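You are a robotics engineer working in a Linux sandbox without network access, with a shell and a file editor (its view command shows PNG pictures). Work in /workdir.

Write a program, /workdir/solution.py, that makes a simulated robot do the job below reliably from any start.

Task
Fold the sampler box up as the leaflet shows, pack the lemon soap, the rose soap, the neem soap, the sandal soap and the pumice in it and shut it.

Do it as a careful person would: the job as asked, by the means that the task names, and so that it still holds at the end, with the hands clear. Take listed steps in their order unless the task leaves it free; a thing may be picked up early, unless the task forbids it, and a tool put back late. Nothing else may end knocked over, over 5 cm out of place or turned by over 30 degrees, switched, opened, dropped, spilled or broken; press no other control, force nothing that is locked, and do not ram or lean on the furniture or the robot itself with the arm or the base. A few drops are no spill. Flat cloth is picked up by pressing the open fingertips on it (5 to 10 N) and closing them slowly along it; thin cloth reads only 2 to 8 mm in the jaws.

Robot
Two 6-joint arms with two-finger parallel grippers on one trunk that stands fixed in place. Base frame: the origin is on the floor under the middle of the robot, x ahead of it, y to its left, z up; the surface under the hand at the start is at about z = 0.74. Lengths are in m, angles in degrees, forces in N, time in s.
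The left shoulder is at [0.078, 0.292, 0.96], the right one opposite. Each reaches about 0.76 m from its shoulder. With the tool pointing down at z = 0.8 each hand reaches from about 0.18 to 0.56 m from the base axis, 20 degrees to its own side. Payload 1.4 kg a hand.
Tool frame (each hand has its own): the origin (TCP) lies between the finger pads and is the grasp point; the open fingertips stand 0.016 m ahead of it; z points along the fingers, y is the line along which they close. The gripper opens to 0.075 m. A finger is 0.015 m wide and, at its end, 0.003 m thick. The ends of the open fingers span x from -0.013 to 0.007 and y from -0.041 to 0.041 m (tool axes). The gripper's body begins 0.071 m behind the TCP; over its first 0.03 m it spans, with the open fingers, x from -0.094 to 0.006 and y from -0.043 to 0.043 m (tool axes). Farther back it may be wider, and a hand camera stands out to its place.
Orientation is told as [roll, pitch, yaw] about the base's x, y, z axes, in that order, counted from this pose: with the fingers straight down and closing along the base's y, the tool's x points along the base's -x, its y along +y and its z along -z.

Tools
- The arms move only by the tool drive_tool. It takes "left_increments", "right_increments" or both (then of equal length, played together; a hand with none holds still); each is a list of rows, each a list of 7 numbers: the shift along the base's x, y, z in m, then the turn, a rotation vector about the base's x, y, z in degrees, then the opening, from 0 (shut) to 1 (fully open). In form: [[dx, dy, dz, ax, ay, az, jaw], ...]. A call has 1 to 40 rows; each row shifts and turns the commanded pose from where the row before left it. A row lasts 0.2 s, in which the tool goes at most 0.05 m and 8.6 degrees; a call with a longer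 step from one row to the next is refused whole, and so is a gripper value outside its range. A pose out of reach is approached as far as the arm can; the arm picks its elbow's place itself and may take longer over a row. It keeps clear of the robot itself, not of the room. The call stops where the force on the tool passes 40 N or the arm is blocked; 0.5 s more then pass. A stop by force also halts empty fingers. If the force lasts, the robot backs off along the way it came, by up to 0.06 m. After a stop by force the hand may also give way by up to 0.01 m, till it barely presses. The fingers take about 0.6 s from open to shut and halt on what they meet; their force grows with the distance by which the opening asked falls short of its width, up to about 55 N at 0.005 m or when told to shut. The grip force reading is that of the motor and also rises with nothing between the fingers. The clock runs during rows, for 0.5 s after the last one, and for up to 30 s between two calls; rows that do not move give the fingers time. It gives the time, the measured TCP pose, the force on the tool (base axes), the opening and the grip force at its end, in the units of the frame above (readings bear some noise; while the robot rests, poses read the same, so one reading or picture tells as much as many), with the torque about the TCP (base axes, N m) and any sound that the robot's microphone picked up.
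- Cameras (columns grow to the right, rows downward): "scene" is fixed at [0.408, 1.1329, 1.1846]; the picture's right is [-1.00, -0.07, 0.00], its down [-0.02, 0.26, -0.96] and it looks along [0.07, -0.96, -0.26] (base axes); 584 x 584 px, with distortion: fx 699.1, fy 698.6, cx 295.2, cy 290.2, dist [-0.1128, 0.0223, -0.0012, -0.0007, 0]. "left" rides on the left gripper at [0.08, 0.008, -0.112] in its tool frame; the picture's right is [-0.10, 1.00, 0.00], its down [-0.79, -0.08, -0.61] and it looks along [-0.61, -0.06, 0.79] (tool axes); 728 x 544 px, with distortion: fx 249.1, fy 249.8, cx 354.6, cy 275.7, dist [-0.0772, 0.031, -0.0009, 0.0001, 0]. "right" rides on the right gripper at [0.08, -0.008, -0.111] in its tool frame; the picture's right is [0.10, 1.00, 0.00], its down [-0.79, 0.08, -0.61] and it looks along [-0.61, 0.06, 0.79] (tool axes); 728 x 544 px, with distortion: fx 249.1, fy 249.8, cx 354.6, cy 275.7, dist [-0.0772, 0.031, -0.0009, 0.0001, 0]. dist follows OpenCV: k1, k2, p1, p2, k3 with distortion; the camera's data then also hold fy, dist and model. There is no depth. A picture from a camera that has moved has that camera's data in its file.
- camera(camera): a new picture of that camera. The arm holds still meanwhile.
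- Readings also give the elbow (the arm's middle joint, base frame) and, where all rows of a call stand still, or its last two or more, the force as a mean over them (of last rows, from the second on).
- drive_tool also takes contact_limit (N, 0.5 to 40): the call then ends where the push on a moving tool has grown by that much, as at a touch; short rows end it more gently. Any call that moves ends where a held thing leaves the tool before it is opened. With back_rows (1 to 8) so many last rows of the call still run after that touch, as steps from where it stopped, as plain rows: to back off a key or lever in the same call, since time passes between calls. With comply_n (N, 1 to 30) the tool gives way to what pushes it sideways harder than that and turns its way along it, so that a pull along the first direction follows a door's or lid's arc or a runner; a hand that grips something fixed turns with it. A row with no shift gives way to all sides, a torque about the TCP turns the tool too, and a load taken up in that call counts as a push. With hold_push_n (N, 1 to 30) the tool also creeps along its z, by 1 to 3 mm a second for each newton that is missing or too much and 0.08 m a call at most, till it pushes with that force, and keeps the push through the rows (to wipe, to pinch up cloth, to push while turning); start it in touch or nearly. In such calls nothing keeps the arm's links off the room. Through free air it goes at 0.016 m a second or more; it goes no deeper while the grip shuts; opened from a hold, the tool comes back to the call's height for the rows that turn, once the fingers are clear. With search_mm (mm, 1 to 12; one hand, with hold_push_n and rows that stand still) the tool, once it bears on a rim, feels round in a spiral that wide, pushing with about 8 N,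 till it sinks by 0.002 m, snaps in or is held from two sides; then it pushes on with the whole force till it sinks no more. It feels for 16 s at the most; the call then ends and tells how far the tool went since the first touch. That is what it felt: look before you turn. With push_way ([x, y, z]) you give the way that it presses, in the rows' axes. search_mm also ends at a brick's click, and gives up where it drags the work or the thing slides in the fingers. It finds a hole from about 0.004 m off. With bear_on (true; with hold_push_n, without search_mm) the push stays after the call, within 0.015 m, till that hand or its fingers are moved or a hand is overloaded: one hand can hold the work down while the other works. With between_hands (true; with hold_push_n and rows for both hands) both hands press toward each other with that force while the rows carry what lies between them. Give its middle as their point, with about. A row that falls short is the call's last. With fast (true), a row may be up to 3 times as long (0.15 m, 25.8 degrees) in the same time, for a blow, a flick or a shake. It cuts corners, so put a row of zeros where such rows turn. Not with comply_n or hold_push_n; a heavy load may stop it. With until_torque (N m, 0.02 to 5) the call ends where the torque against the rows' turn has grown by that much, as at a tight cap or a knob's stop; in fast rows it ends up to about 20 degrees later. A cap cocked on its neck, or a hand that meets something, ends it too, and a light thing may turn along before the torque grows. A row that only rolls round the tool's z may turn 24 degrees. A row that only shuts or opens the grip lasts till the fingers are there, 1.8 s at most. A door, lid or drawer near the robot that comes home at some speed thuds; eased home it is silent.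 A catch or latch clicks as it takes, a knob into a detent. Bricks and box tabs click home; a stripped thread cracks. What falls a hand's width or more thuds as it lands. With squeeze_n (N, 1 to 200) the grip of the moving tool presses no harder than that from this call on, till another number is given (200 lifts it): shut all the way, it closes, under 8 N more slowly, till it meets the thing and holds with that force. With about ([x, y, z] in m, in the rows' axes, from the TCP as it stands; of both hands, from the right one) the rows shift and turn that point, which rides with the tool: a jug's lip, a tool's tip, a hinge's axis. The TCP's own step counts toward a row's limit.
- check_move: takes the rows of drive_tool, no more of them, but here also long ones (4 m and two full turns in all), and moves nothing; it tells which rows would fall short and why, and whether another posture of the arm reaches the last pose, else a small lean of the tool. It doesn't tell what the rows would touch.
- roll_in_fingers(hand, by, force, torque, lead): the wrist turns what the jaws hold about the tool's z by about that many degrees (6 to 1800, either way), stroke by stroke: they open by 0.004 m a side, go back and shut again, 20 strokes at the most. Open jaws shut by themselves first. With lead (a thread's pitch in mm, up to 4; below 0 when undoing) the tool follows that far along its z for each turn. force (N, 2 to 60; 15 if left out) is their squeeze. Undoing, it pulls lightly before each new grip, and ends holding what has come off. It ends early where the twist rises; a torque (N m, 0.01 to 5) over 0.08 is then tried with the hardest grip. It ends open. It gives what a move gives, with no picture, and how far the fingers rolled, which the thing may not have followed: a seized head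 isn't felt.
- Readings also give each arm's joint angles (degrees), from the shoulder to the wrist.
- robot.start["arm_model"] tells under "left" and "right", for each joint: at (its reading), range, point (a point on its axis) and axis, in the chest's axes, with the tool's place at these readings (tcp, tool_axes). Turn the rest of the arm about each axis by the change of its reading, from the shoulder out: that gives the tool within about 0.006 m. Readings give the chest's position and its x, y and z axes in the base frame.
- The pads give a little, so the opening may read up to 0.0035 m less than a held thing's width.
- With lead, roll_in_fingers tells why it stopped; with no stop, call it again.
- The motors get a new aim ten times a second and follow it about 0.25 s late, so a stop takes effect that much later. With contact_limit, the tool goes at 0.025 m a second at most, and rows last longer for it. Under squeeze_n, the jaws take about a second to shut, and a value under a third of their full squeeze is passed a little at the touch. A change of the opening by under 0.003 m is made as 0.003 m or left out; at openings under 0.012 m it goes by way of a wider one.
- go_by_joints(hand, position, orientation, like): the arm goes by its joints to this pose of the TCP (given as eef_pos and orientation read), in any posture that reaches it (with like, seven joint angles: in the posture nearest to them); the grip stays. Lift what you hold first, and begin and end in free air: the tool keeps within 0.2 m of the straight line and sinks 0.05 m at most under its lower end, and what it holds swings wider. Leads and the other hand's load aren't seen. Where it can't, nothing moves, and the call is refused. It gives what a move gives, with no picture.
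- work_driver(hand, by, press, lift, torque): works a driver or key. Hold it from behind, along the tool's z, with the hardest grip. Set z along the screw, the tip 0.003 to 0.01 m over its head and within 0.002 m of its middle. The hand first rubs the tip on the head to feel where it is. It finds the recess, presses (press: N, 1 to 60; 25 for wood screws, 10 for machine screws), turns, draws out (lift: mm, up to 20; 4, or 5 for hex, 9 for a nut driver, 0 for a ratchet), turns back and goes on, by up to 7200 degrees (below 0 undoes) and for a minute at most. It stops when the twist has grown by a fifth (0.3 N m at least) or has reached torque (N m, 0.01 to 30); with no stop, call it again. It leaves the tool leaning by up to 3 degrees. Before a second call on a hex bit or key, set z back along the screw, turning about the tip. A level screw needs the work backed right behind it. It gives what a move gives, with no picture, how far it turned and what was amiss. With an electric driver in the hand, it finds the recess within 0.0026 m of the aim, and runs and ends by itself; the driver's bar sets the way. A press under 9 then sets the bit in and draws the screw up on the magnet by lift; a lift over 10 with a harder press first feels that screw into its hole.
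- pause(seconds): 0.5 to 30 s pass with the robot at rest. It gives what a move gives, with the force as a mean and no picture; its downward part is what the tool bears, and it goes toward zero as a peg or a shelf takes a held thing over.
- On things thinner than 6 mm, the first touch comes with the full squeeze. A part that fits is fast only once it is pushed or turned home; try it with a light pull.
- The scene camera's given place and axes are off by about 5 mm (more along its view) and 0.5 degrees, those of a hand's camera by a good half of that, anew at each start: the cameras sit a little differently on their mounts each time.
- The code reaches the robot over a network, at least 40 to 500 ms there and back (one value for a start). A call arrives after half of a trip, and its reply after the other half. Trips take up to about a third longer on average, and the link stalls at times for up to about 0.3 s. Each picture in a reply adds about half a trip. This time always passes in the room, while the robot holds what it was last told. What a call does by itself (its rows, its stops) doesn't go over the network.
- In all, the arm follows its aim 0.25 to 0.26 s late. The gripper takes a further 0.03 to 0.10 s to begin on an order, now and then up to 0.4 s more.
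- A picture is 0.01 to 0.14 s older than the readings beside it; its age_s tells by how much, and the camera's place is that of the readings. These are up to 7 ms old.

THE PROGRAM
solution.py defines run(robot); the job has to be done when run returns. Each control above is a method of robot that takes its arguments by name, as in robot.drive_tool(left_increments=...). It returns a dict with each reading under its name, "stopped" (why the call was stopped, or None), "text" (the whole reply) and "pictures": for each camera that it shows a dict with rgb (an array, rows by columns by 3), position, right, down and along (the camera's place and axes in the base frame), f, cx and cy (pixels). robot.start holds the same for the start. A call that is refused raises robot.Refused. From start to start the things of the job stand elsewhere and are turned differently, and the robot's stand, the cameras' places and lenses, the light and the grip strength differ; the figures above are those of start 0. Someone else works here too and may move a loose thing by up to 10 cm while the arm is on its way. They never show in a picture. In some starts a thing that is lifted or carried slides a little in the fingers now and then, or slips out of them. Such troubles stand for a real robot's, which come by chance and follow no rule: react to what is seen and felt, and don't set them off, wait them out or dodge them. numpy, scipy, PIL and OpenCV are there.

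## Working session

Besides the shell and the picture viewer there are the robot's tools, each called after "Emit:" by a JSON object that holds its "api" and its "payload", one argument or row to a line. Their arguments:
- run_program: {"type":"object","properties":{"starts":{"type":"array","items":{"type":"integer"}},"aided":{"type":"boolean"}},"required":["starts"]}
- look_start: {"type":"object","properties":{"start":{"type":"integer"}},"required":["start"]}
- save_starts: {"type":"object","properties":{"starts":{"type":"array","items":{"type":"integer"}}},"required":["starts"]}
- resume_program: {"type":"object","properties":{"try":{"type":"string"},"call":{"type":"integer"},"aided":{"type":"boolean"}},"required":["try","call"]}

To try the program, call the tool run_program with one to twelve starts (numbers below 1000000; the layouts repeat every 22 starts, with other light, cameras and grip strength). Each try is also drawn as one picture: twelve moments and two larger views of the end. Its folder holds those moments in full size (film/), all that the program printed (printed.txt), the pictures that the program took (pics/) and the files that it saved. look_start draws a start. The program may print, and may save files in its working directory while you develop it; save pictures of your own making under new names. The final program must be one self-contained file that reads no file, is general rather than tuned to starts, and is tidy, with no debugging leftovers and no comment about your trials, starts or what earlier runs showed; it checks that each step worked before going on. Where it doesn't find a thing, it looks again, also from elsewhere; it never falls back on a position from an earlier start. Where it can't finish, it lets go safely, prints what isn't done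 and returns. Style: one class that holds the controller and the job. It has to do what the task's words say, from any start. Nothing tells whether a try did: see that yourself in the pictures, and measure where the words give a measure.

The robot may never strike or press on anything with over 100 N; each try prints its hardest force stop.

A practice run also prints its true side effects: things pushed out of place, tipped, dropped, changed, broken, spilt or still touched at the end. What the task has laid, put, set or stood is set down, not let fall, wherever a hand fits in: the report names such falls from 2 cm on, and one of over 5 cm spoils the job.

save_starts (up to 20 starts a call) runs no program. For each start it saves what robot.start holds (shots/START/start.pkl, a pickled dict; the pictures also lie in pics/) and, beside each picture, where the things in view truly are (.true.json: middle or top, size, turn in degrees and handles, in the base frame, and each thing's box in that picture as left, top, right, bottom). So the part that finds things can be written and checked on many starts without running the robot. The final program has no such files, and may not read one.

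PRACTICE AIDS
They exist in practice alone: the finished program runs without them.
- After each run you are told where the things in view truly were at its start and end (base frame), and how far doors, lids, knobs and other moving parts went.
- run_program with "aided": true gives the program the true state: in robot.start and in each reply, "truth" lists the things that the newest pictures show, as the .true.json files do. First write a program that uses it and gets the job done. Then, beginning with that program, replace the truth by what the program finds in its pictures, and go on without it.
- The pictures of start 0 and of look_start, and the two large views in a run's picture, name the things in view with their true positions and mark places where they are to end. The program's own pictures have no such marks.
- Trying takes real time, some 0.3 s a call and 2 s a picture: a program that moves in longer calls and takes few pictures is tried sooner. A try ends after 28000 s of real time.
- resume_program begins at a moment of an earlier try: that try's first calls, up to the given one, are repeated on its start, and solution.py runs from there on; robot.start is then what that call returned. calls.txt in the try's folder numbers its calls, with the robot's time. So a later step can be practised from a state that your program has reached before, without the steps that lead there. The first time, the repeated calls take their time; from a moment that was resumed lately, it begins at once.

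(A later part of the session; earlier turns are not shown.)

```bash
cd /workdir && cat prog/d_ctl.py
```

```text
# ---------------------------------------------------------------- the robot and the job

# Where a point of the tool is to go, in the box's axes, and the force with which it is to push there.
Way = namedtuple('Way', 'place axes jaw point push', defaults=(PAD, None))
# A pose of the tool in the terms of the robot's readings.
Goal = namedtuple('Goal', 'p R jaw')
# How a hand takes a soap: by its ends or by its sides, and how well it can.
Grip = namedtuple('Grip', 'ease s name by_ends yaw pitch')
# The soaps' places in the box, and whether the hand holds them by their ends there.
SLOTS = [(25, 43, False), (25, -43, False), (25, 0, False), (-27, 31, True), (-27, -31, True)]
BLANK = np.vstack(SLABS)
CAMERA_MODES = {0: slice(20, 26), 1: slice(26, 43), -1: slice(43, 60)}
LOCAL_ERROR = vec(2, 2, 1.5, 0.25, 0.25, 0.25)
PLAY = vec(0.5, 0.5, 0.4, 0.15, 0.15, 0.12)
FRONT_EDGE = vec(-65.5, 0, 1)


def likeness(a, b):
    """How alike the arm's local errors are at two sets of joint angles."""
    return np.exp(-0.5 * ((np.array(a)[:, None] - np.array(b)) ** 2).sum(2) / 25 ** 2)


def within_limits(s, goal, point):
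    """The goal, turned about a point of the tool as far as it takes to keep the wrist's joints off their limits."""
    for _ in range(8):
        q = inverse(s, goal.p, goal.R)[0]
        excess = q - np.clip(q, JOINT_LOW + 1.5, JOINT_HIGH - 1.5)
        if np.abs(excess[3:]).max() < 0.2:
            break
        R = forward(s, q - excess * (0, 0, 0, 0.35, 1, 1))[1]
        goal = Goal(goal.p + (goal.R - R) @ point, R, goal.jaw)
    return goal


def shifted(way, x=0, y=0, z=0):
    return way._replace(place=way.place + vec(x, y, z), push=None)


def backed(way, by):
    return shifted(way, *(-by * way.axes[:, 2]))


def on(frame, way):
    """A way point given in a frame of its own, in the box's axes."""
    origin, R = frame
    return way._replace(place=origin + R @ way.place, axes=R @ way.axes, push=None if way.push is None else R @ way.push)


def wing_grip(s, frame, fold=0, jaw=0, out=0, along=62, lean=50, upright_by=0, under=0):
    """The hand at a wing that is folded so far; out < -12 takes it over the crease, onto the lid itself."""
    R = Rx(s * fold)
    place = vec(along, s * 77, -under) + R @ (0, s * (12 + out), 0)
    return on(frame, Way(place, R @ Ry(90 - upright_by) @ sideways(s, lean), jaw))


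def flap_grip(s, frame, fold=0, jaw=0, out=0):
    R = Ry(90 - fold) @ sideways(s, 55)
    return on(frame, Way(119.2 * EX + Ry(-fold) @ (12, s * 48, 0) - out * R[:, 2], R, jaw))


class BoxFolder:
    """Keeps one joint estimate of the box's pose and folds and of the arms' and cameras' errors, and works by it."""

    def __init__(self, robot):
        self.robot, self.reading = robot, robot.start
        self.goal = {s: Goal(*self.read_pose(s), min(75, self.width(s))) for s in SIDES}
        self.state = np.r_[400, np.zeros(59)]
        self.spread = np.diag(np.r_[np.ones(6), np.full(14, 0.5), 5, 5, 5, 0.5, 0.5, 0.5, np.ones(34)] ** 2)
        self.visited = {s: SimpleNamespace(q=[], columns=[], whiten=None) for s in SIDES}
        self.mounts, self.recent = {s: [] for s in SIDES}, []
        self.origin, self.axes = vec(400, 0, 0), np.eye(3)
        self.soaps, self.packed, self.held, self.laid_aside = {}, {}, {}, []
        self.near_edge = self.left_edge = self.clutter = self.work_y = None
        self.far, self.clicks, self.locked = 1, 0, False

    # ------------------------------------------------------------ readings and estimates

    def call(self, tool, **arguments):
        reply = getattr(self.robot, tool)(**arguments)
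        if tool != 'camera':
            self.reading = reply
        self.clicks += reply['text'].partition('heard:')[2].count('click')
        return reply

    def read_pose(self, s):
        R = Rotation.from_euler('xyz', self.reading[HAND[s] + '_orientation'], degrees=True).as_matrix()
        return np.array(self.reading[HAND[s] + '_eef_pos']) * 1000 - TABLE, R @ DOWN

    def width(self, s):
        return self.reading[HAND[s] + '_gripper_width'] * 1000

    def error_map(self, s, q):
        """The matrix that gives a tool's pose error from the state, and the share of it that no picture has told."""
        M = np.zeros((6, len(self.state)))
        M[:, CAMERA_MODES[s]] = error_modes(s, q)
        visited = self.visited[s]
        if not visited.q:
            return M, 1.0
        weights = visited.whiten @ likeness(visited.q, [q])[:, 0]
        M[:, visited.columns] = np.kron(weights, np.diag(LOCAL_ERROR))
        return M, max(0, 1 - weights @ weights)

    def visit(self, s, q):
        """Adds the local error at a new posture to the state."""
        if self.error_map(s, q)[1] > 0.08:
            visited = self.visited[s]
            visited.q.append(q)
            visited.columns += range(len(self.state), len(self.state) + 6)
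            visited.whiten = np.linalg.inv(np.linalg.cholesky(likeness(visited.q, visited.q)))
            self.state, self.spread = np.r_[self.state, np.zeros(6)], block_diag(self.spread, np.eye(6))

    def true_pose(self, s, p, R):
        error = self.error_map(s, inverse(s, p, R)[0])[0] @ self.state
        return p + error[:3], turn(error[3:]) @ R

    def tip(self, s, point=PAD):
        """Where a point of the tool is, in the box's axes."""
        p, R = self.true_pose(s, *self.read_pose(s))
        return self.axes.T @ (p + R @ point - self.origin)

    def arm(self, s, q=None, jaw=None):
        q = inverse(s, *self.read_pose(s))[0] if q is None else q
        return arm_solids(s, q, *self.true_pose(s, *forward(s, q)), self.width(s) if jaw is None else jaw)

    def angle(self, *fold):
        return self.state[5 + FOLDS.index(fold if len(fold) > 1 else fold[0])]

    def sure(self, fold):
        return fold == 'base' or self.spread[(5 + FOLDS.index(fold),) * 2] < 16.1

    def folded(self, fold, least):
        return self.sure(fold) and self.angle(fold) > least

    def reset(self, i, value, sigma):
        self.state[i], self.spread[i], self.spread[:, i] = value, 0, 0
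        self.spread[i, i], self.recent = sigma ** 2, []

    def expect(self, fold, angle, sigma):
        self.reset(5 + FOLDS.index(fold), angle, sigma)

    def doubt(self, shift=3, heading=2, lean=0.4):
        """The box has been touched: it lies on the table, about where it was."""
        for i, sigma in ((0, shift), (1, shift), (5, heading)):
            self.spread[i, i] += sigma ** 2
        for i, sigma in ((2, lean), (3, lean), (4, lean)):
            self.reset(i, 0, sigma)

    def reframe(self):
        """Lays the box's axes where the tray stands, or would stand if it weren't tipped over its front edge."""
        self.axes = Rz(self.state[5])
        self.origin = (self.state[:3] + self.axes @ (Ry(self.state[4]) @ FRONT_EDGE - FRONT_EDGE)) * (1, 1, 0)

    # ------------------------------------------------------------ looking

    def picture(self, s):
        """A new picture of a hand's camera, or of the scene camera (s = 0), with what is known of its error."""
        name = HAND.get(s, 'scene')
        view = make_view(self.call('camera', camera=name)['pictures'][name])
        view.pivot, view.noise = view.eye, 0.3 * PLAY
        view.errors = np.eye(len(self.state))[CAMERA_MODES[0]]
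        if s:
            view.pivot, R = self.read_pose(s)
            if self.width(s) > 70 and len(self.mounts[s]) < 9:
                offset = find_fingertips(view, view.pivot, R, self.width(s))
                self.mounts[s] += [offset] if offset is not None and np.abs(offset).max() < 12 else []
            if self.mounts[s]:
                view.eye = view.eye - R @ np.median(self.mounts[s], 0)
            q = inverse(s, view.pivot, R)[0]
            self.visit(s, q)
            view.errors, untold = self.error_map(s, q)
            view.noise = np.sqrt(PLAY ** 2 + untold * LOCAL_ERROR ** 2)
        aimed = self.aimed(view)
        screen_off(aimed, [BEAM], 8)
        for hand in SIDES:
            solids = self.arm(hand)
            margin = 1 if hand == s else 6 if len(self.visited[hand].q) > 2 else 20
            screen_off(aimed, solids[:-5] if hand == s else solids, margin)
        return view

    def aimed(self, view):
        return moved(view, view.errors @ self.state[:view.errors.shape[1]], view.pivot)

    def fit(self, view):
        """The estimate as it would be after a picture, and how well the picture's edges match each panel."""
        G = np.vstack([np.eye(20, len(self.state)), view.errors])
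        prior, spread = G @ self.state, G @ self.spread @ G.T + np.diag(np.r_[np.full(20, 0.02), view.noise] ** 2)
        found, information, hits, shown = track(view, view.pivot, prior, spread, [self.aimed(v) for v in self.recent])
        stiffness = np.linalg.inv(spread)
        gain = self.spread @ G.T @ stiffness
        spread = self.spread - gain @ (spread - np.linalg.inv(information)) @ gain.T
        return SimpleNamespace(state=self.state + gain @ (found - prior), spread=(spread + spread.T) / 2, hits=hits,
                               shown=shown, surprise=(found - prior) @ stiffness @ (found - prior))

    def learn(self, view):
        """Takes in what a picture tells of the box. False where the box isn't where it was expected."""
        view.fit = fit = self.fit(view)
        amiss = np.flatnonzero(fit.hits[1:] < 0.4 * fit.shown[1:] - 2.5) + 1
        worst = amiss[np.argsort((fit.hits - fit.shown)[amiss])].tolist()
        for suspects in (worst[:1], worst[1:2], worst)[:len(worst) * (fit.hits.sum() > 30)]:
            spread = self.spread
            self.spread = spread.copy()
            for k in np.flatnonzero(CARRIED[:, suspects].any(1)):
                self.spread[5 + k, 5 + k] += (45 if k in suspects else 8) ** 2
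            again, self.spread = self.fit(view), spread
            if again.hits.sum() > fit.hits.sum() + 8:
                view.fit = fit = again
                break
        if fit.hits.sum() < max(20, 0.7 * fit.shown.sum()) or fit.surprise > 90:
            return False
        self.state, self.spread, self.recent = fit.state, fit.spread, self.recent[-2:] + [view]
        return True

    def recover(self, view, headings):
        """Looks for the box all over a picture, as after someone has moved it."""
        before = self.state.copy(), self.spread.copy()
        found, score = search_box(self.aimed(view), self.state, headings)
        if score > 0.2:
            for i, sigma in enumerate((10, 12, 0.5, 0.5, 0.5, 4)):
                self.reset(i, found[i], sigma)
            if self.learn(view) and view.fit.hits.sum() > 40:
                return True
        self.state, self.spread = before
        return False

    def look(self, s):
        """Updates the estimate from a new picture, and gives that picture if the box was found in it."""
        view = self.picture(s)
        if self.learn(view) or self.recover(view, self.state[5] + np.arange(-42, 43, 6)):
            self.reframe()
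            return view
        return None

    # ------------------------------------------------------------ moving

    def aim(self, s, way):
        """The goal that takes a hand to a way point."""
        if isinstance(way, Goal):
            return within_limits(s, way, PAD)
        wanted = self.axes @ way.axes
        place = self.origin + self.axes @ np.array(way.place, float) - wanted @ way.point
        p, R = place, wanted
        for _ in range(3):
            error = self.error_map(s, inverse(s, p, R)[0])[0] @ self.state
            p, R = place - error[:3], turn(-error[3:]) @ wanted
        return self.pushing(s, within_limits(s, Goal(p, R, way.jaw), way.point), way.push, way.point)

    def pushing(self, s, goal, force, point=PAD):
        """The goal beyond this one at which the soft joints exert a force (in the box's axes) there."""
        q, margin = inverse(s, goal.p, goal.R)
        if force is None or margin < -10:
            return goal
        give = jacobian(s, q, point)[0] @ (self.axes @ np.array(force, float)) / JOINT_STIFFNESS
        return Goal(*forward(s, q + np.degrees(give)), goal.jaw)

    def move(self, paths, step=30, swing=7, **options):
        """Takes the hands along their paths together, in rows of at most step mm and swing degrees."""
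        paths = {s: [self.aim(s, way) for way in ways] for s, ways in paths.items()}
        rows, at = {s: [] for s in paths}, {s: self.goal[s] for s in paths}
        for i in range(max(map(len, paths.values()))):
            to = {s: path[min(i, len(path) - 1)] for s, path in paths.items()}
            legs = {s: np.r_[to[s].p - at[s].p, turn_of(to[s].R @ at[s].R.T)] for s in paths}
            count = max(math.ceil(max(np.linalg.norm(leg[:3]) / step, np.linalg.norm(leg[3:]) / swing, 0.5))
                        for leg in legs.values())
            for s, leg in legs.items():
                jaws = np.clip(np.linspace(at[s].jaw, to[s].jaw, count + 1)[1:] / 75, 0, 1)
                rows[s] += [np.r_[leg[:3] / 1000 / count, leg[3:] / count, jaw].tolist() for jaw in jaws]
            at = to
        for first in range(0, len(next(iter(rows.values()))), 40):
            reply = self.call('drive_tool', **{HAND[s] + '_increments': rows[s][first:first + 40] for s in rows},
                              **options)
            short = [s for s in paths if reply['stopped'] or f'{HAND[s]} hand out of reach' in reply['text']]
            if short:
                break
        self.goal.update(at)
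        for s in short:
            self.goal[s] = Goal(*self.read_pose(s), at[s].jaw)
        if reply['stopped']:
            raise RuntimeError(reply['stopped'])
        if any(np.linalg.norm(self.goal[s].p - at[s].p) > 10 for s in short):
            raise RuntimeError('a hand could not reach its place')

    def pause(self, seconds):
        self.call('pause', seconds=seconds)

    def rise(self, s, by, jaw=None):
        goal = self.goal[s]
        self.move({s: [Goal(goal.p + by * EZ, goal.R, goal.jaw if jaw is None else jaw)]})

    def things(self, but=None):
        """The box's panels and the soaps that lie on the table."""
        lying = self.soaps.keys() - self.packed.keys() - {but, *self.held.values()}
        return box_solids(self.state) + [soap_corners(self.soaps[name]) for name in lying]

    def room(self, s, q, jaw, obstacles):
        """How much nearer than wanted a hand at q comes to the box, the robot or what stands on the table."""
        solids = self.arm(s, q, jaw)
        as_read = arm_solids(s, q, *forward(s, q), jaw)
        load = [cuboid((-32, 32), (-32, 32), (-12, 18)) + solids[0].mean(0) - 8 * EZ] if s in self.held else []
        return vec(clearance(solids + load, obstacles.box, 15), clearance(solids, obstacles.arm, 25),
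                   clearance(as_read, obstacles.robot, 18), min(45, *(solid[:, 2].min() for solid in solids + load)))

    def plan(self, s, goal):
        """Joint angles along a path to the goal that keeps clear of everything."""
        other = inverse(-s, *self.read_pose(-s))[0]
        obstacles = SimpleNamespace(box=self.things(), arm=self.arm(-s) + [BEAM],
                                    robot=arm_solids(-s, other, *forward(-s, other), self.width(-s)) + [BEAM])
        jaw, ends = max(goal.jaw, self.width(s)), [self.goal[s], goal]
        start, end = [inverse(s, e.p, e.R)[0] for e in ends]
        wanted = np.minimum(self.room(s, start, jaw, obstacles), self.room(s, end, jaw, obstacles)) - 2
        lack = {}

        def leg(a, b):
            far = np.linalg.norm(forward(s, a)[0] - forward(s, b)[0])
            return np.linspace(a, b, 2 + int(max(np.abs(b - a).max() / 7, far / 40)))[1:]

        def lack_on(a, b):
            if (*a, *b) not in lack:
                lack[(*a, *b)] = max((wanted - self.room(s, q, jaw, obstacles)).max()
                                     for q in np.linspace(a, b, 2 * len(leg(a, b)) + 1)[1:])
            return lack[(*a, *b)]

        vias = []
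        for e in ends:
            ways = [45 * EZ, -50 * e.R[:, 2], 100 * EZ, vec(0, s * 90, 30), vec(0, s * 140, 90), vec(-40, s * 60, 90)]
            vias.append([q for q, margin in (inverse(s, e.p + way, e.R) for way in ways) if margin > 1])
        routes = [[]] + [[q] for q in vias[0] + vias[1]] + [[a, b] for a in vias[0] for b in vias[1]]
        routes = [list(zip([start] + route, route + [end])) for route in routes]
        routes.sort(key=lambda route: sum(len(leg(a, b)) for a, b in route))
        best = next((route for route in routes if all(lack_on(a, b) <= 0 for a, b in route)), None)
        best = best or min(routes, key=lambda route: max(lack_on(a, b) for a, b in route))
        return [q for a, b in best for q in leg(a, b)]

    def travel(self, s, way):
        """Takes a hand through free air to a way point, and lets it come to rest."""
        goal = self.aim(s, way)
        if inverse(s, goal.p, goal.R)[1] < -2:
            raise RuntimeError('a place is out of reach')
        self.move({s: [Goal(*forward(s, q), goal.jaw) for q in self.plan(s, goal)] + [goal]}, step=48, swing=8.4)

    def park(self, s):
        """Takes a hand out of the way, to its own side."""
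        place = vec(280, np.clip(self.origin[1] + s * 290, -380, 380), 150)
        if np.linalg.norm(self.goal[s].p - place) > 40:
            self.travel(s, Goal(place, upright(s * 25, 0, -s * 70), 75))

    def servo(self, paths, **options):
        """Moves as move does, then makes up for what the hands fell short under the load."""
        self.move(paths, **options)
        ends = {s: path[-1] for s, path in paths.items()}
        lags = {s: np.clip((way.place - self.tip(s, way.point)) * (1.1, 1, 0.8), -8, 8) for s, way in ends.items()}
        self.move({s: [way._replace(place=way.place + lags[s])] for s, way in ends.items()}, **options)

    def approach(self, s, way):
        """Takes a hand to a way point near its work, and makes sure from there of where the box is."""
        self.travel(s, way)
        origin, heading = self.origin, self.state[5]
        if not self.look(s):
            raise RuntimeError('the box is not to be seen')
        if np.linalg.norm(self.origin - origin) > 25 or abs(self.state[5] - heading) > 8:
            raise RuntimeError('the box has been moved')

    def inspect(self, s):
        """Looks at the box, first with this hand, until all its folds are known."""
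        for hand, u, lean in ((s, 0, 10), (-s, 0, 10), (s, -50, 25), (-s, -50, 25)):
            self.park(-hand)
            self.travel(hand, Way(vec(u, hand * 30, 110), sideways(hand, lean), 75))
            if self.look(hand) and all(self.sure(fold) for fold in FOLDS):
                return

    def repeat(self, done, step):
        for _ in range(3):
            if not done():
                step()
        if not done():
            raise RuntimeError('a fold does not stay')

    def wing_in(self, s):
        return self.folded(('wing', s), 88)
```

```bash
cd /workdir && cat prog/a_geo.py
```

```text
"""Folds the sampler box as the leaflet shows, packs the four soaps and the pumice in it and shuts it.

Lengths are in mm, angles in degrees, forces in N; z counts from the table. A side s is +1 (left) or -1 (right),
for the hands as for the box. The box's axes start in the middle of its base: u toward the lid, v to the left.
"""
import math
from collections import namedtuple
from contextlib import suppress
from types import SimpleNamespace

import cv2
import numpy as np
from scipy.linalg import block_diag
from scipy.optimize import minimize, nnls
from scipy.spatial.transform import Rotation

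TABLE = np.array([0, 0, 740.0])
SIDES = (1, -1)
HAND = {1: 'left', -1: 'right'}
EX, EY, EZ = np.eye(3)
DOWN = np.diag([-1.0, 1.0, -1.0])


# ---------------------------------------------------------------- turns and solids

def cs(a):
    return math.cos(math.radians(a)), math.sin(math.radians(a))


def Rx(a):
    c, s = cs(a)
    return np.array([[1, 0, 0], [0, c, -s], [0, s, c]])


def Ry(a):
    c, s = cs(a)
    return np.array([[c, 0, s], [0, 1, 0], [-s, 0, c]])


def Rz(a):
    c, s = cs(a)
    return np.array([[c, -s, 0], [s, c, 0], [0, 0, 1]])


def turn(vector):
    return cv2.Rodrigues(np.radians(np.asarray(vector, float)))[0]


def turn_of(R):
    return Rotation.from_matrix(R).as_rotvec(degrees=True)


def wrap(a, period=360):
    return (a + period / 2) % period - period / 2


def unit(v):
    return v / (np.linalg.norm(v, axis=-1, keepdims=True) + 1e-12)


def vec(*a):
    return np.array(a, float)


def cuboid(xs, ys, zs):
    return np.array([[x, y, z] for x in xs for y in ys for z in zs], float)


def rod(a, b, radius):
    u = unit(np.cross(np.subtract(b, a), [0.3, 0.5, 0.81]))
    v = unit(np.cross(np.subtract(b, a), u))
    return np.array([end + radius * (cs(t)[0] * u + cs(t)[1] * v) for end in (a, b) for t in range(0, 360, 45)])


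def gap(A, B):
    """Distance between the convex hulls of two sets of points."""
    middle = A.mean(0)
    M = np.zeros((5, len(A) + len(B)))
    M[:3] = np.vstack([A - middle, middle - B]).T
    M[3, :len(A)] = M[4, len(A):] = 1e5
    return np.linalg.norm(M[:3] @ nnls(M, vec(0, 0, 0, 1e5, 1e5), maxiter=2000)[0])


def clearance(solids, others, enough):
    """Least distance between two lists of convex solids, or 'enough' where it is more."""
    if not solids or not others:
        return enough
    (lo, hi), (lo2, hi2) = [[np.array([f(p, 0) for p in ps]) for f in (np.min, np.max)] for ps in (solids, others)]
    apart = np.linalg.norm(np.maximum(0, np.maximum(lo[:, None] - hi2, lo2 - hi[:, None])), axis=2)
    for k in np.argsort(apart, axis=None):
        i, j = divmod(k, len(others))
        if apart[i, j] >= enough or enough < 0.5:
            break
        enough = min(enough, gap(solids[i], others[j]))
    return enough


# ---------------------------------------------------------------- the arms

JOINT_LOW, JOINT_HIGH = vec(-148, -88, 2, -88, 2, -118), vec(173, 118, 175, 88, 178, 118)
JOINT_STIFFNESS = vec(320, 380, 300, 20, 15, 10) * 1000
FLANGE_TO_TCP = vec(44, 0, 166.3)
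TIP = vec(0, 0, 16)
PAD = vec(-2, 0, 16)
FINGER = [(16, -8, 4, 2.5), (-8, -28, 5, 6.5), (-28, -46, 6, 15), (-40, -58, 6, 20), (-56, -94, 6, 24)]
GRIPPER = [cuboid((-96, 8), (-43, 43), (-62, -92)), rod((-44, 0, -92), (-44, 0, -195), 31),
           cuboid((-15, 75), (-10, 10), (-112, -124)), cuboid((72, 102), (-18, 18), (-103, -133))]
WRIST_MOTOR = rod((-100, 0, 0), (30, 0, 0), 32)
WRIST_LINK = cuboid((-35, 35), (-35, 35), (-30, 60))
FOREARM = cuboid((-88, -32), (-30, 30), (30, 245))
BEAM = cuboid((-200, 155), (-500, 500), (32, 113))


def chain(s, q):
    """The place and the axes of each of an arm's six joints."""
    base, R1 = vec(60, 300 * s, 220), Rz(-s * q[0])
    shoulder, R2 = base + 20 * R1[:, 0], R1 @ Ry(q[1])
    elbow, R3 = shoulder + 264 * R2[:, 2], R2 @ Ry(q[2])
    wrist, R4 = elbow + R3 @ vec(-60, 0, 245), R3 @ Ry(q[3])
    flange, R5 = wrist + 74 * R4[:, 2], R4 @ Rx(s * (90 - q[4]))
    return np.array([base, shoulder, elbow, wrist, flange, flange]), [R1, R2, R3, R4, R5, R5 @ Rz(-s * q[5])]


def forward(s, q):
    places, axes = chain(s, q)
    return places[5] + axes[5] @ FLANGE_TO_TCP, axes[5]


def inverse(s, p, R):
    """The joint angles for a pose, and how many degrees they keep from their limits (below 0: out of reach)."""
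    w = p - R @ FLANGE_TO_TCP - vec(60, 300 * s, 220)
    heading = math.degrees(math.atan2(w[1], w[0]))
    M = Rz(-heading) @ R
    sway = -math.degrees(math.asin(max(-1, min(1, M[1, 2]))))
    pitch = math.degrees(math.atan2(M[0, 2], M[2, 2])) % 360
    N = (Ry(pitch) @ Rx(sway)).T @ M
    roll = math.degrees(math.atan2(N[1, 0], N[0, 0]))
    out, up = math.hypot(w[0], w[1]) - 20 - 74 * cs(pitch)[1], w[2] - 74 * cs(pitch)[0]
    upper, lower = 264, math.hypot(60, 245)
    k = (out * out + up * up - upper * upper - lower * lower) / (2 * upper * lower)
    bend = math.acos(max(-1, min(1, k)))
    q2 = math.degrees(math.atan2(out, up) - math.atan2(lower * math.sin(bend), upper + lower * math.cos(bend)))
    q3 = math.degrees(bend + math.atan2(60, 245))
    q = vec(-s * heading, q2, q3, pitch - q2 - q3, 90 - s * sway, -s * roll)
    stretch = math.degrees(bend) - 15 if k < 1 else -15 - 300 * (k - 1)
    return q, min((q - JOINT_LOW).min(), (JOINT_HIGH - q).min(), stretch)


def jacobian(s, q, point):
    """The shift of a point of the tool, per radian of each joint, and each joint's axis."""
    places, (R1, _, _, R4, _, R6) = chain(s, q)
    axes = np.array([-s * EZ, R1[:, 1], R1[:, 1], R1[:, 1], -s * R4[:, 0], -s * R6[:, 2]])
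    return np.cross(axes, places[5] + R6 @ (FLANGE_TO_TCP + point) - places), axes


def error_modes(s, q):
    """How the tool's true pose may differ from its reading: joint offsets, the arm's and the tool's mounting."""
    p, R = forward(s, q)
    shifts, axes = jacobian(s, q, np.zeros(3))
    joints = np.c_[np.radians(shifts), axes] * vec(1.5, 1.5, 1.5, 4, 4, 4)[:, None]
    lean = np.c_[np.radians(np.cross([EX, EY], p - vec(60, 300 * s, 180))), [EX, EY]] * 0.7
    return np.vstack([joints, lean, 8 * np.eye(3, 6), block_diag(R.T, 0.4 * R.T)]).T


def finger_solids(jaw):
    solids = []
    for s in SIDES:
        for pair in zip(FINGER, FINGER[1:]):
            solids.append(np.array([[x, s * (jaw / 2 + y), z] for z, a, b, t in pair for x in (a, b) for y in (0, t)]))
        solids.append(cuboid((-94, 6), (s * jaw / 2, s * (jaw / 2 + 24)), (-56, -72)))
    return solids


def finger_points(jaw, sides=SIDES, length=72):
    """Points along the edges of the fingers, from their tips."""
    zs = np.arange(16, 16 - length - 1, -2.0)
    table = np.array(FINGER[::-1])
    a, b, t = [np.interp(zs, table[:, 0], column) for column in table.T[1:]]
    return np.vstack([np.c_[x, s * (jaw / 2 + y), zs - 16] for s in sides for x in (a, b) for y in (0 * t, t)])


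def foremost(points, direction):
    """The point that leads in a direction, evened out where several do."""
    along = points @ direction
    weight = np.exp((along - along.max()) / 0.8)
    return weight @ points / weight.sum()


def lowest_tip(R):
    """The point of the shut fingertips that meets a level top first."""
    return TIP + foremost(finger_points(0, length=0), -R[2])


def arm_solids(s, q, p, R, jaw):
    """The gripper at pose p, R and the links of its arm."""
    places, axes = chain(s, q)
    links = [places[4] + WRIST_MOTOR @ axes[3].T, places[3] + WRIST_LINK @ axes[3].T, places[2] + FOREARM @ axes[2].T]
    return [p + part @ R.T for part in finger_solids(jaw) + GRIPPER] + links


def upright(lean=0, pitch=0, yaw=0):
    """Fingers down, closing along v; the hand leans to the left by lean and toward the lid by pitch."""
    return Ry(pitch) @ Rx(-lean) @ Rz(yaw) @ DOWN


def sideways(s, lean, pitch=0):
    """Fingers down, closing along u, camera outward; the hand leans out to its own side."""
    return upright(s * lean, pitch, -90 * s)


# ---------------------------------------------------------------- the box

def mirrored(half):
    return half + [(u, -v) for u, v in half[::-1]]


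def cut_blank():
    """Each panel: its parent, a point of its crease, the way from there into the panel, its flat outline."""
    panels = {
        'base': (None, (0, 0), (0, 0), mirrored([(-64.5, 81.5), (64.5, 81.5)])),
        'front': ('base', (-64.5, 0), (-1, 0), mirrored([(-113.6, 83), (-64.5, 83)])),
        'top': ('front', (-113.6, 0), (-1, 0), mirrored([(-120.2, 79.3), (-113.6, 79.3)])),
        'inner': ('top', (-120.2, 0), (-1, 0),
                  mirrored([(-166, 28), (-169, 29), (-169, 62), (-166, 63), (-166, 76.5), (-120.2, 79.3)])),
        'back': ('base', (64.5, 0), (1, 0), mirrored([(64.5, 82), (113.7, 82)])),
        'lid': ('back', (113.7, 0), (1, 0), mirrored([(113.7, 77), (232.9, 77)])),
        'flap': ('lid', (232.9, 0), (1, 0), mirrored([(232.9, 71.5), (273, 60)]))}
    side = [(-61, 81.5), (-61, 130.5), (61, 130.5), (61, 81.5)]
    ears = {-1: [(-119.5, 85.5), (-119.5, 119), (-100, 129), (-61, 129), (-61, 85.5)],
            1: [(61, 85.5), (61, 128), (97.5, 128), (117, 118), (117, 85.5)]}
    wing = [(119, 77), (122, 87), (129, 96), (139, 104), (151, 111), (164, 117.3), (210, 117.3), (225, 77)]
    for s in SIDES:
        panels['side', s] = ('base', (0, s * 81.5), (0, s), [(u, s * v) for u, v in side[::s]])
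        for end, ear in ears.items():
            panels['ear', s, end] = (('side', s), (end * 61, 0), (end, 0), [(u, s * v) for u, v in ear[::s]])
        panels['wing', s] = ('lid', (0, s * 77), (0, s), [(u, s * v) for u, v in wing[::s]])
    keys = list(panels)
    return keys, [SimpleNamespace(parent=keys.index(parent or 'base'), crease=vec(*at, 1.5),
                                  axis=vec(way[1], -way[0], 0), outline=np.array(outline, float))
                  for parent, at, way, outline in panels.values()]


def carried_by():
    """Tells for panel i and crease k whether folding k moves i."""
    moves = np.eye(len(PANELS), dtype=bool)
    for i, panel in enumerate(PANELS):
        moves[i] |= moves[panel.parent]
    return moves


def edge_samples():
    """Points along the panels' edges, halfway through the card; cut tells a cut edge from a crease."""
    rows = []
    for i, panel in enumerate(PANELS):
        creases = [p for k, p in enumerate(PANELS) if k and (k == i or p.parent == i)]
        for a, b in zip(panel.outline, np.roll(panel.outline, -1, 0)):
            length, along = np.linalg.norm(b - a), unit(b - a)
            cut = not any(abs(np.cross(p.axis, vec(*a, 1.5) - p.crease)[2]) + abs(np.cross(p.axis, vec(*along, 0))[2])
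                          < 0.01 for p in creases)
            if length > 8:
                for d in np.linspace(2.5, length - 2.5, int(length / 5) + 1):
                    rows.append([i, cut, length, *(a + d * along), 1.5, *along, 0, -along[1], along[0], 0])
    rows = np.array(rows)
    return SimpleNamespace(panel=rows[:, 0].astype(int), cut=rows[:, 1] > 0, length=rows[:, 2],
                           point=rows[:, 3:6], along=rows[:, 6:9], out=rows[:, 9:12])


def bounding_planes():
    """Each panel as twelve planes: a point p lies inside where normal . p <= offset for all of them."""
    planes = []
    for panel in PANELS:
        hull = cv2.convexHull(panel.outline.astype(np.float32))[:, 0].astype(float)
        along = unit(np.roll(hull, -1, 0) - hull)
        rows = [[t[1], -t[0], 0, t[1] * p[0] - t[0] * p[1]] for p, t in zip(hull, along)] + [[0, 0, 1, 3]]
        planes.append(rows + [[0, 0, -1, 0]] * (12 - len(rows)))
    planes = np.array(planes)
    return planes[..., :3], planes[..., 3]


FOLDS, PANELS = cut_blank()
CARRIED = carried_by()
EDGES = edge_samples()
NORMALS, OFFSETS = bounding_planes()
SLABS = [np.array([[u, v, z] for u, v in panel.outline for z in (0, 3)]) for panel in PANELS]


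def panel_frames(state):
    """Axes and origins that take each flat panel to its place. state: x, y, z, roll, pitch, heading, the folds."""
    axes, origins = [Rz(state[5]) @ Ry(state[4]) @ Rx(state[3])], [state[:3]]
    for panel, angle in zip(PANELS[1:], state[6:]):
        R = axes[panel.parent] @ turn(panel.axis * angle)
        origins.append(origins[panel.parent] + (axes[panel.parent] - R) @ panel.crease)
        axes.append(R)
    return np.array(axes), np.array(origins)


def box_solids(state):
    return [origin + slab @ R.T for slab, R, origin in zip(SLABS, *panel_frames(state))]


def first_hit(frames, eye, points):
    """How far toward each point (1: at the point) a ray from the eye first meets the card; inf where it doesn't."""
    axes, origins = frames
    normals = NORMALS @ axes.transpose(0, 2, 1)
    room = (OFFSETS - (normals @ (eye - origins)[:, :, None])[..., 0]).astype(np.float32)
    rate = normals.astype(np.float32) @ (points - eye).T.astype(np.float32) + np.float32(1e-9)
    t = room[:, :, None] / rate
    enter, leave = np.where(rate < 0, t, 0).max(1), np.where(rate > 0, t, np.inf).min(1)
    return np.where(enter < leave, enter, np.inf).min(0)


def lid_frame(back, lid, tipped=0):
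    """The lid's crease and axes in the box's axes, with the tray tipped over its front edge."""
    edge = vec(-66, 0, 1.5)
    crease = vec(64.5, 0, 1.5) + 49.2 * Ry(-back)[:, 0]
    return edge + Ry(-tipped) @ (crease - edge), Ry(-tipped - back - lid)
```

```bash
cd /workdir && cat dev/harness.py dev/l.sh dev/s.sh dev/x2.py dev/x3.py mk.sh; dev/l.sh 076 7 28 64
```

```text
# ================================================================ development harness
import pickle, time, sys, glob, traceback, os
AB = ['', 'F', 'T', 'I', 'B', 'L', 'P', 'sl', 'fl', 'bl', 'wl', 'sr', 'fr', 'br', 'wr']
TN = {'front wall': 'front', 'wall top': 'top', 'inner wall': 'inner', 'back wall': 'back', 'lid': 'lid', 'lid flap': 'flap'}
for _s in SIDES: TN.update({f'{HAND[_s]} side': ('side', _s), f'{HAND[_s]} front ear': ('ear', _s, -1), f'{HAND[_s]} back ear': ('ear', _s, 1), f'{HAND[_s]} lid wing': ('wing', _s)})
class Stop(BaseException): pass
import types; sys.modules['sol'] = types.ModuleType('sol'); sys.modules['sol'].Goal = Goal; sys.modules['sol'].Way = Way; Goal.__module__ = Way.__module__ = 'sol'
class Dev(BoxFolder):
    def __init__(self, robot):
        super().__init__(robot); self.n = 0; self.T = {}; self.tb = None; self.ts = {}; self.np = 0; self.fresh = set(); self.note(robot.start)
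        if RESUME:
            self.__dict__.update(pickle.load(open(glob.glob(f'/workdir/runs/{RESUME[0]}*')[0] + f'/ck/{RESUME[1]}.pkl', 'rb'))); self.np = self.j = 0
        self.out = open('log.txt', 'w', buffering=1); os.makedirs('ck', exist_ok=True); os.makedirs('lk', exist_ok=True)
    def say(self, *a): print(f"#{self.n} t{self.reading.get('clock', 0):.0f}", *a, file=self.out)
    def note(self, r):
        self.fresh = set()
        for t in r.get('truth') or []:
            n = t['name'].replace('sampler box ', '')
            if n in TN: self.T[AB[FOLDS.index(TN[n])]] = t['now']; self.fresh.add(AB[FOLDS.index(TN[n])])
            elif n == 'sampler box': self.tb = t
            elif n in SOAPS: self.ts[n] = t
    def truth(self, est=False):
        s = ''
        if self.tb:
            c = np.array(self.tb['centre'][:2]) * 1000; h = wrap(self.tb['yaw'] + 90)
            s = f"[{c[0]:.0f},{c[1]:.0f},{h:.0f}" + (f" t{self.tb['tilt']}" if self.tb.get('tilt') else '') + (f" e{self.state[0] - c[0]:+.0f},{self.state[1] - c[1]:+.0f},{wrap(self.state[5] - h):+.1f}" if est else '') + ']'
        for k, a in enumerate(AB):
            if not a: continue
            t, e, sg = self.T.get(a, 0), self.state[5 + k], math.sqrt(self.spread[5 + k, 5 + k])
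            if getattr(self, 'locked', 0) and a not in 'B L P wl wr'.split(): continue
            if est and (abs(t) > 1.5 or abs(e) > 1.5): s += f" {a}{t:.0f}{'' if a in self.fresh else '~'}" + (f"({e:.0f}{'?' * (sg > 4.01)})" if abs(e - t) > 3 or sg > 4.01 else '')
            elif abs(t) > 1.5 and a in self.fresh: s += f" {a}{t:.0f}"
        return s
    def where(self):
        f = sys._getframe(2); w = []
        while f:
            if f.f_code.co_name not in ('call', 'move', 'run', 'achieve', 'logged', 'placed', 'experiment', 'travel', 'rise', 'work', '<lambda>', '<listcomp>', '<module>', 'look', 'picture', 'pause') and f.f_code.co_filename == run.__code__.co_filename: w.append(f'{f.f_code.co_name}:{f.f_lineno - f.f_code.co_firstlineno}')
            f = f.f_back
        return '<'.join(w[:2])
    def call(self, tool, **a):
        r = super().call(tool, **a); self.n += 1; self.note(r)
        extra = ' | '.join(l for l in r['text'].split('\n') if l and not l.startswith(('left_', 'right_', 'chest', 'clock', 'left joints', 'right joints', 'truth')))
        if tool == 'camera': self.np += 1; self.pic = r['pictures'][a['camera']]
        else:
            hs = [s for s in SIDES if HAND[s] + '_increments' in a]; F = lambda v: ','.join('%.0f' % x for x in v)
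            self.say(self.where(), *[f"{HAND[s][0]}@{F(self.tip(s))} w{self.width(s):.1f} F{F(self.axes.T @ r[HAND[s] + '_wrist_force'])}" for s in hs], self.truth(), '!' + extra[:260] if extra or r['stopped'] else '')
        return r
    def picture(self, s):
        snap = pickle.dumps({k: v for k, v in self.__dict__.items() if k in ('state', 'spread', 'visited', 'mounts', 'origin', 'axes', 'soaps', 'held', 'T', 'tb', 'ts', 'goal')})
        v = super().picture(s); self.lastview = v
        pickle.dump(dict(s=s, snap=snap, read={k: x for k, x in self.reading.items() if k not in ('pictures', 'truth')}, pic={k: x for k, x in self.pic.items() if k != 'rgb'}, T=self.T, tb=self.tb, ts=self.ts, where=self.where(), png=cv2.imencode('.png', np.asarray(self.pic['rgb'])[..., ::-1])[1]), open(f'lk/{self.n:04d}.pkl', 'wb'))
        return v
    def look(self, s):
        t0 = time.process_time(); v = super().look(s); w = self.lastview.fit
        self.say(self.where(), 'LOOK', HAND.get(s, 'scene'), 'ok' if v else 'LOST', f'{w.hits.sum():.0f}/{w.shown.sum():.0f} s{w.surprise:.0f} {time.process_time() - t0:.1f}s', self.truth(True)); return v
    def achieve(self, what, done, act, tries=4):
        self.k = getattr(self, 'k', 0); self.j = getattr(self, 'j', 0) + 1
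        if self.j <= self.k: return
        if what.startswith(getattr(experiment, 'stop', '@')): raise Stop
        def logged():
            self.check(); self.say('=====', what, self.truth(True))
            try: act()
            except Exception as e: self.say('TROUBLE', repr(e)); self.troubles = getattr(self, 'troubles', 0) + 1; raise
        super().achieve(what, done, logged, min(tries, getattr(experiment, 'tries', 99)) if tries == 4 else tries); self.k = self.j
    def spot(self, s, name):
        o = super().spot(s, name); t = self.ts.get(name); w = self.lastview.fit
        self.say(self.where(), 'SPOT', name, f'box {w.hits.sum():.0f}/{w.shown.sum():.0f}', o and f'm{o.match:.2f} {o.place[:2].round()} {o.yaw:.0f} h{o.size[2]:.0f}', t and f"true {np.round(np.array(t['centre']) * 1000 - TABLE)} {wrap(t['yaw'], 180):.0f}", self.packed.get(name, ''), self.truth(True)); return o
    def map_table(self, views):
        super().map_table(views); self.say('MAP', f'near {self.near_edge:.0f} left {self.left_edge:.0f} y {self.work_y}', [self.stage_x(k, self.work_y) for k in ('walls', 'front', 'lid')], self.in_the_way(self.work_y), len(self.soaps))
    def check(self):
        pickle.dump({k: ({a: b for a, b in v.items() if a != 'pictures'} if k == 'reading' else v) for k, v in self.__dict__.items() if k not in ('robot', 'out', 'pic', 'lastview', 'j', 'recent')}, open(f'ck/{self.n}.pkl', 'wb'))
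def run(robot):
    D = Dev(robot)
    try: experiment(D)
    except Stop: pass
    except Exception: D.say('EXC', traceback.format_exc()); print(traceback.format_exc()[-300:])
    D.check(); D.say('END', D.truth(True))
#!/bin/sh
# l.sh RUN START FROM TO : log lines by call number
awk -v a=$3 -v b=$4 '{n=substr($1,2)+0; if (n>=a && n<=b) print}' /workdir/runs/$1_start$2/log.txt | sed 's/np.float64//g; s/stops so far[^|]*//; s/<place_blank:[0-9]*//; s/<raise_side:[0-9]*//;s/<fold_ear:[0-9]*//; s/<fold_lid:[0-9]*//; s/ t[0-9]* / /' | grep -v "${X:-@@@}" | cut -c1-${W:-170}
#!/bin/sh
# s.sh RUN [start] : step summary of a run
for d in /workdir/runs/$1_start${2:-*}; do echo "== $d"; grep -E '=====|TROUBLE|MAP|LOST|END|EXC|leant|heard|stopped' $d/log.txt | sed 's/np.float64//g; s/stops so far[^|]*//' | cut -c1-${W:-170}; done
def experiment(D):
    D.work()
experiment.tries = 2
def experiment(D):
    s = 1
    D.park(-s)
    tips = finger_points(0, length=0)
    def low(R, jaw): 
        p = foremost(finger_points(jaw, length=0) @ R.T, -EZ); return R.T @ p + TIP
    # slots
    for pitch in (-40, 35):
        R = upright(0, pitch); pt = low(R, 0) * (1, 0, 1)
        w = Way(vec(-56.5, 0, 3), R, 68, pt)
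        try:
            D.approach(s, shifted(w, z=60)); D.say('SLOT pitch', pitch, pt)
            D.move({s: [shifted(w, z=8)]}); D.move({s: [w._replace(push=-4 * EZ)]}, step=3); D.say(D.tip(s, pt))
            D.move({s: [w._replace(push=-4 * EZ, jaw=0)]}, squeeze_n=8); D.say(D.tip(s, pt))
            if D.width(s) > 40:
                D.move({s: [on((vec(-40, 0, 0) * t, Rz(20 * t)), w._replace(jaw=0, push=-1 * EZ)) for t in (0.25, 0.5, 0.75, 1)]}, step=10)
                D.move({s: [on((vec(-40, 0, 0) * t, Rz(20 * t)), w._replace(jaw=0, push=-1 * EZ)) for t in (0.75, 0.5, 0.25, 0)]}, step=10)
            D.move({s: [w._replace(jaw=62), w._replace(jaw=62), shifted(w, z=60)]}, squeeze_n=200); D.doubt(8, 4); D.look(s)
        except RuntimeError as e: D.say('ERR', e); D.let_go()
    for name, R, jaw, N in (('open', upright(), 60, 8), ('shut', upright(), 0, 8), ('shut-25', upright(0, -25), 0, 8), ('open-25', upright(0, -25), 60, 8), ('side30', sideways(s, 30), 0, 8), ('side30 light', sideways(s, 30), 0, 3), ('lean20', upright(20), 0, 8)):
        pt = low(R, jaw); w = Way(vec(-20, 0, 3), R, jaw, pt)
        try:
            D.approach(s, shifted(w, z=60)); D.say('DRAG', name)
            D.move({s: [shifted(w, z=8)]}); D.move({s: [w._replace(push=-N * EZ)]}, step=3)
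            D.move({s: [shifted(w, -50)._replace(push=vec(-0.4, 0, -1) * N)]}, step=8)
            D.move({s: [w._replace(push=vec(0.4, 0, -1) * N)]}, step=8)
            D.move({s: [w._replace(push=-N * EZ), w, shifted(w, z=60)]}); D.doubt(15, 4); D.look(s)
        except RuntimeError as e: D.say('ERR', e); D.let_go()
#!/bin/sh
# mk.sh            -> final solution.py
# mk.sh FILE [run call] -> development build with dev/FILE.py as the experiment
cd /workdir; cat prog/[a-y]_*.py > solution.py
if [ -n "$1" ]; then cat dev/harness.py dev/$1.py >> solution.py
  if [ -n "$2" ]; then echo "RESUME = ('$2', $3)" >> solution.py; else echo "RESUME = None" >> solution.py; fi
fi
python3 -m py_compile solution.py
#28 approach:2<drag_blank:15 l@-11,98,74 w0.0 F-2,0,0 [395,-22,-13] 
#29 approach:4<drag_blank:15 LOOK left ok 168/170 s2 0.1s [395,-22,-13 e+4,+7,+0.3]
#30 approach:2<drag_blank:15 r@10,-98,73 w0.0 F-0,-0,-0 [395,-22,-13] 
#31 approach:4<drag_blank:15 LOOK right ok 176/187 s3 0.1s [395,-22,-13 e+4,+7,+0.3]
#32 drag_blank:17 l@-10,98,14 w0.0 F1,-0,-0 r@11,-97,13 w0.0 F-0,0,1 [395,-22,-13] 
#33 drag_blank:18 l@-13,103,1 w0.0 F1,1,8 r@12,-102,1 w0.0 F-1,-1,8 [395,-22,-13] 
#34 drag_blank:19 l@-52,37,2 w0.0 F1,1,7 r@4,-159,1 w0.0 F1,-4,12 [362,-71,-6] 
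#35 drag_blank:21 l@-61,36,73 w0.0 F-0,0,-1 r@3,-152,71 w0.0 F0,0,-0 [361,-71,-6] 
#36 place_blank:12 LOOK right ok 164/173 s3 0.1s [361,-71,-6 e+3,+7,+0.8]
#37 park:4<hold_down:4 l@-104,280,136 w74.7 F-0,-1,1 [361,-71,-6] 
#38 approach:2<hold_down:5 r@-95,-40,84 w0.0 F1,0,-0 [361,-71,-6] 
#39 approach:4<hold_down:5 LOOK right ok 166/167 s2 0.1s [361,-71,-6 e+3,+7,+0.9]
#40 hold_down:6 r@-95,-40,7 w0.0 F0,-1,1 [361,-71,-6] 
#41 hold_down:12 r@-96,-42,3 w0.0 F-0,-3,19 [361,-71,-6] 
#42 approach:2 l@-1,103,42 w74.7 F-2,0,1 [361,-71,-6] 
#43 approach:4 LOOK left ok 140/147 s1 0.1s [361,-71,-6 e+4,+7,+0.8]
#44 raise_side:22 l@-1,99,12 w74.7 F1,1,1 [361,-71,-6] 
#45 raise_side:23 l@-1,90,6 w75.0 F2,6,5 r@-98,-40,4 w0.0 F-1,-8,22 [361,-71,-6] 
#46 raise_side:25 l@3,67,33 w74.7 F-0,-1,0 [362,-72,-7] 
#47 raise_side:27 l@-0,143,44 w0.0 F2,-1,-2 r@-96,-42,3 w0.0 F-1,-4,24 [362,-72,-7] 
#47 TROUBLE RuntimeError('the finger slid off the edge')
#48 unpinch:3<let_go:11 l@2,152,98 w12.0 F0,0,-2 [362,-72,-7] 
#49 unpinch:3<let_go:11 r@-103,-79,44 w12.0 F0,-0,-2 [360,-73,-7] 
#50 park:4<inspect:3 l@-106,279,137 w74.6 F-0,-1,1 [360,-73,-7] 
#51 inspect:4 r@-9,-43,104 w74.6 F-1,-0,0 [360,-73,-7] 
#52 inspect:5 LOOK right ok 196/217 s1 0.2s [360,-73,-7 e+5,+6,+1.1] sl0(90?) fl1(-15?) bl0~(-15?)
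#53 park:4<inspect:3 r@-50,-302,126 w74.6 F1,-0,-1 [360,-73,-7] 
#54 inspect:4 l@0,29,111 w74.6 F2,-1,0 [360,-73,-7] 
#55 inspect:5 LOOK left ok 245/260 s13 0.4s [360,-73,-7 e+5,+7,+1.2]
#55 ===== fold the left side up [360,-73,-7 e+5,+7,+1.2]
#56 park:4<hold_down:4 l@-109,277,137 w74.6 F1,-1,-1 [360,-73,-7] 
#57 approach:2<hold_down:5 r@-104,-53,78 w0.0 F1,0,-0 [360,-73,-7] 
#58 approach:4<hold_down:5 LOOK right ok 169/174 s4 0.1s [360,-73,-7 e+5,+6,+1.1]
#59 hold_down:6 r@-104,-53,3 w0.0 F-2,-7,32 [360,-73,-7] 
#60 hold_down:12 r@-103,-52,4 w0.6 F-0,-3,14 [361,-73,-7] !| stopped in row 3 (right hand): the force on the tool passed its limit at 58 N (the readings are from after th
#60 TROUBLE RuntimeError('stopped in row 3 (right hand): the force on the tool passed its limit at 58 N (the readings are from after the stop); the commanded pose is now 
#61 unpinch:3<let_go:11 r@-103,-78,48 w12.5 F0,1,-2 [362,-72,-7] !
#62 inspect:4 r@-3,-35,107 w75.0 F-2,-1,-0 [362,-72,-7] !
#63 inspect:5 LOOK right ok 239/259 s1 0.1s [362,-72,-7 e+5,+6,+1.0]
#64 park:4 r@-46,-294,131 w75.0 F2,-1,-0 [362,-72,-7] !
#64 END [362,-72,-7 e+5,+6,+1.0]
```

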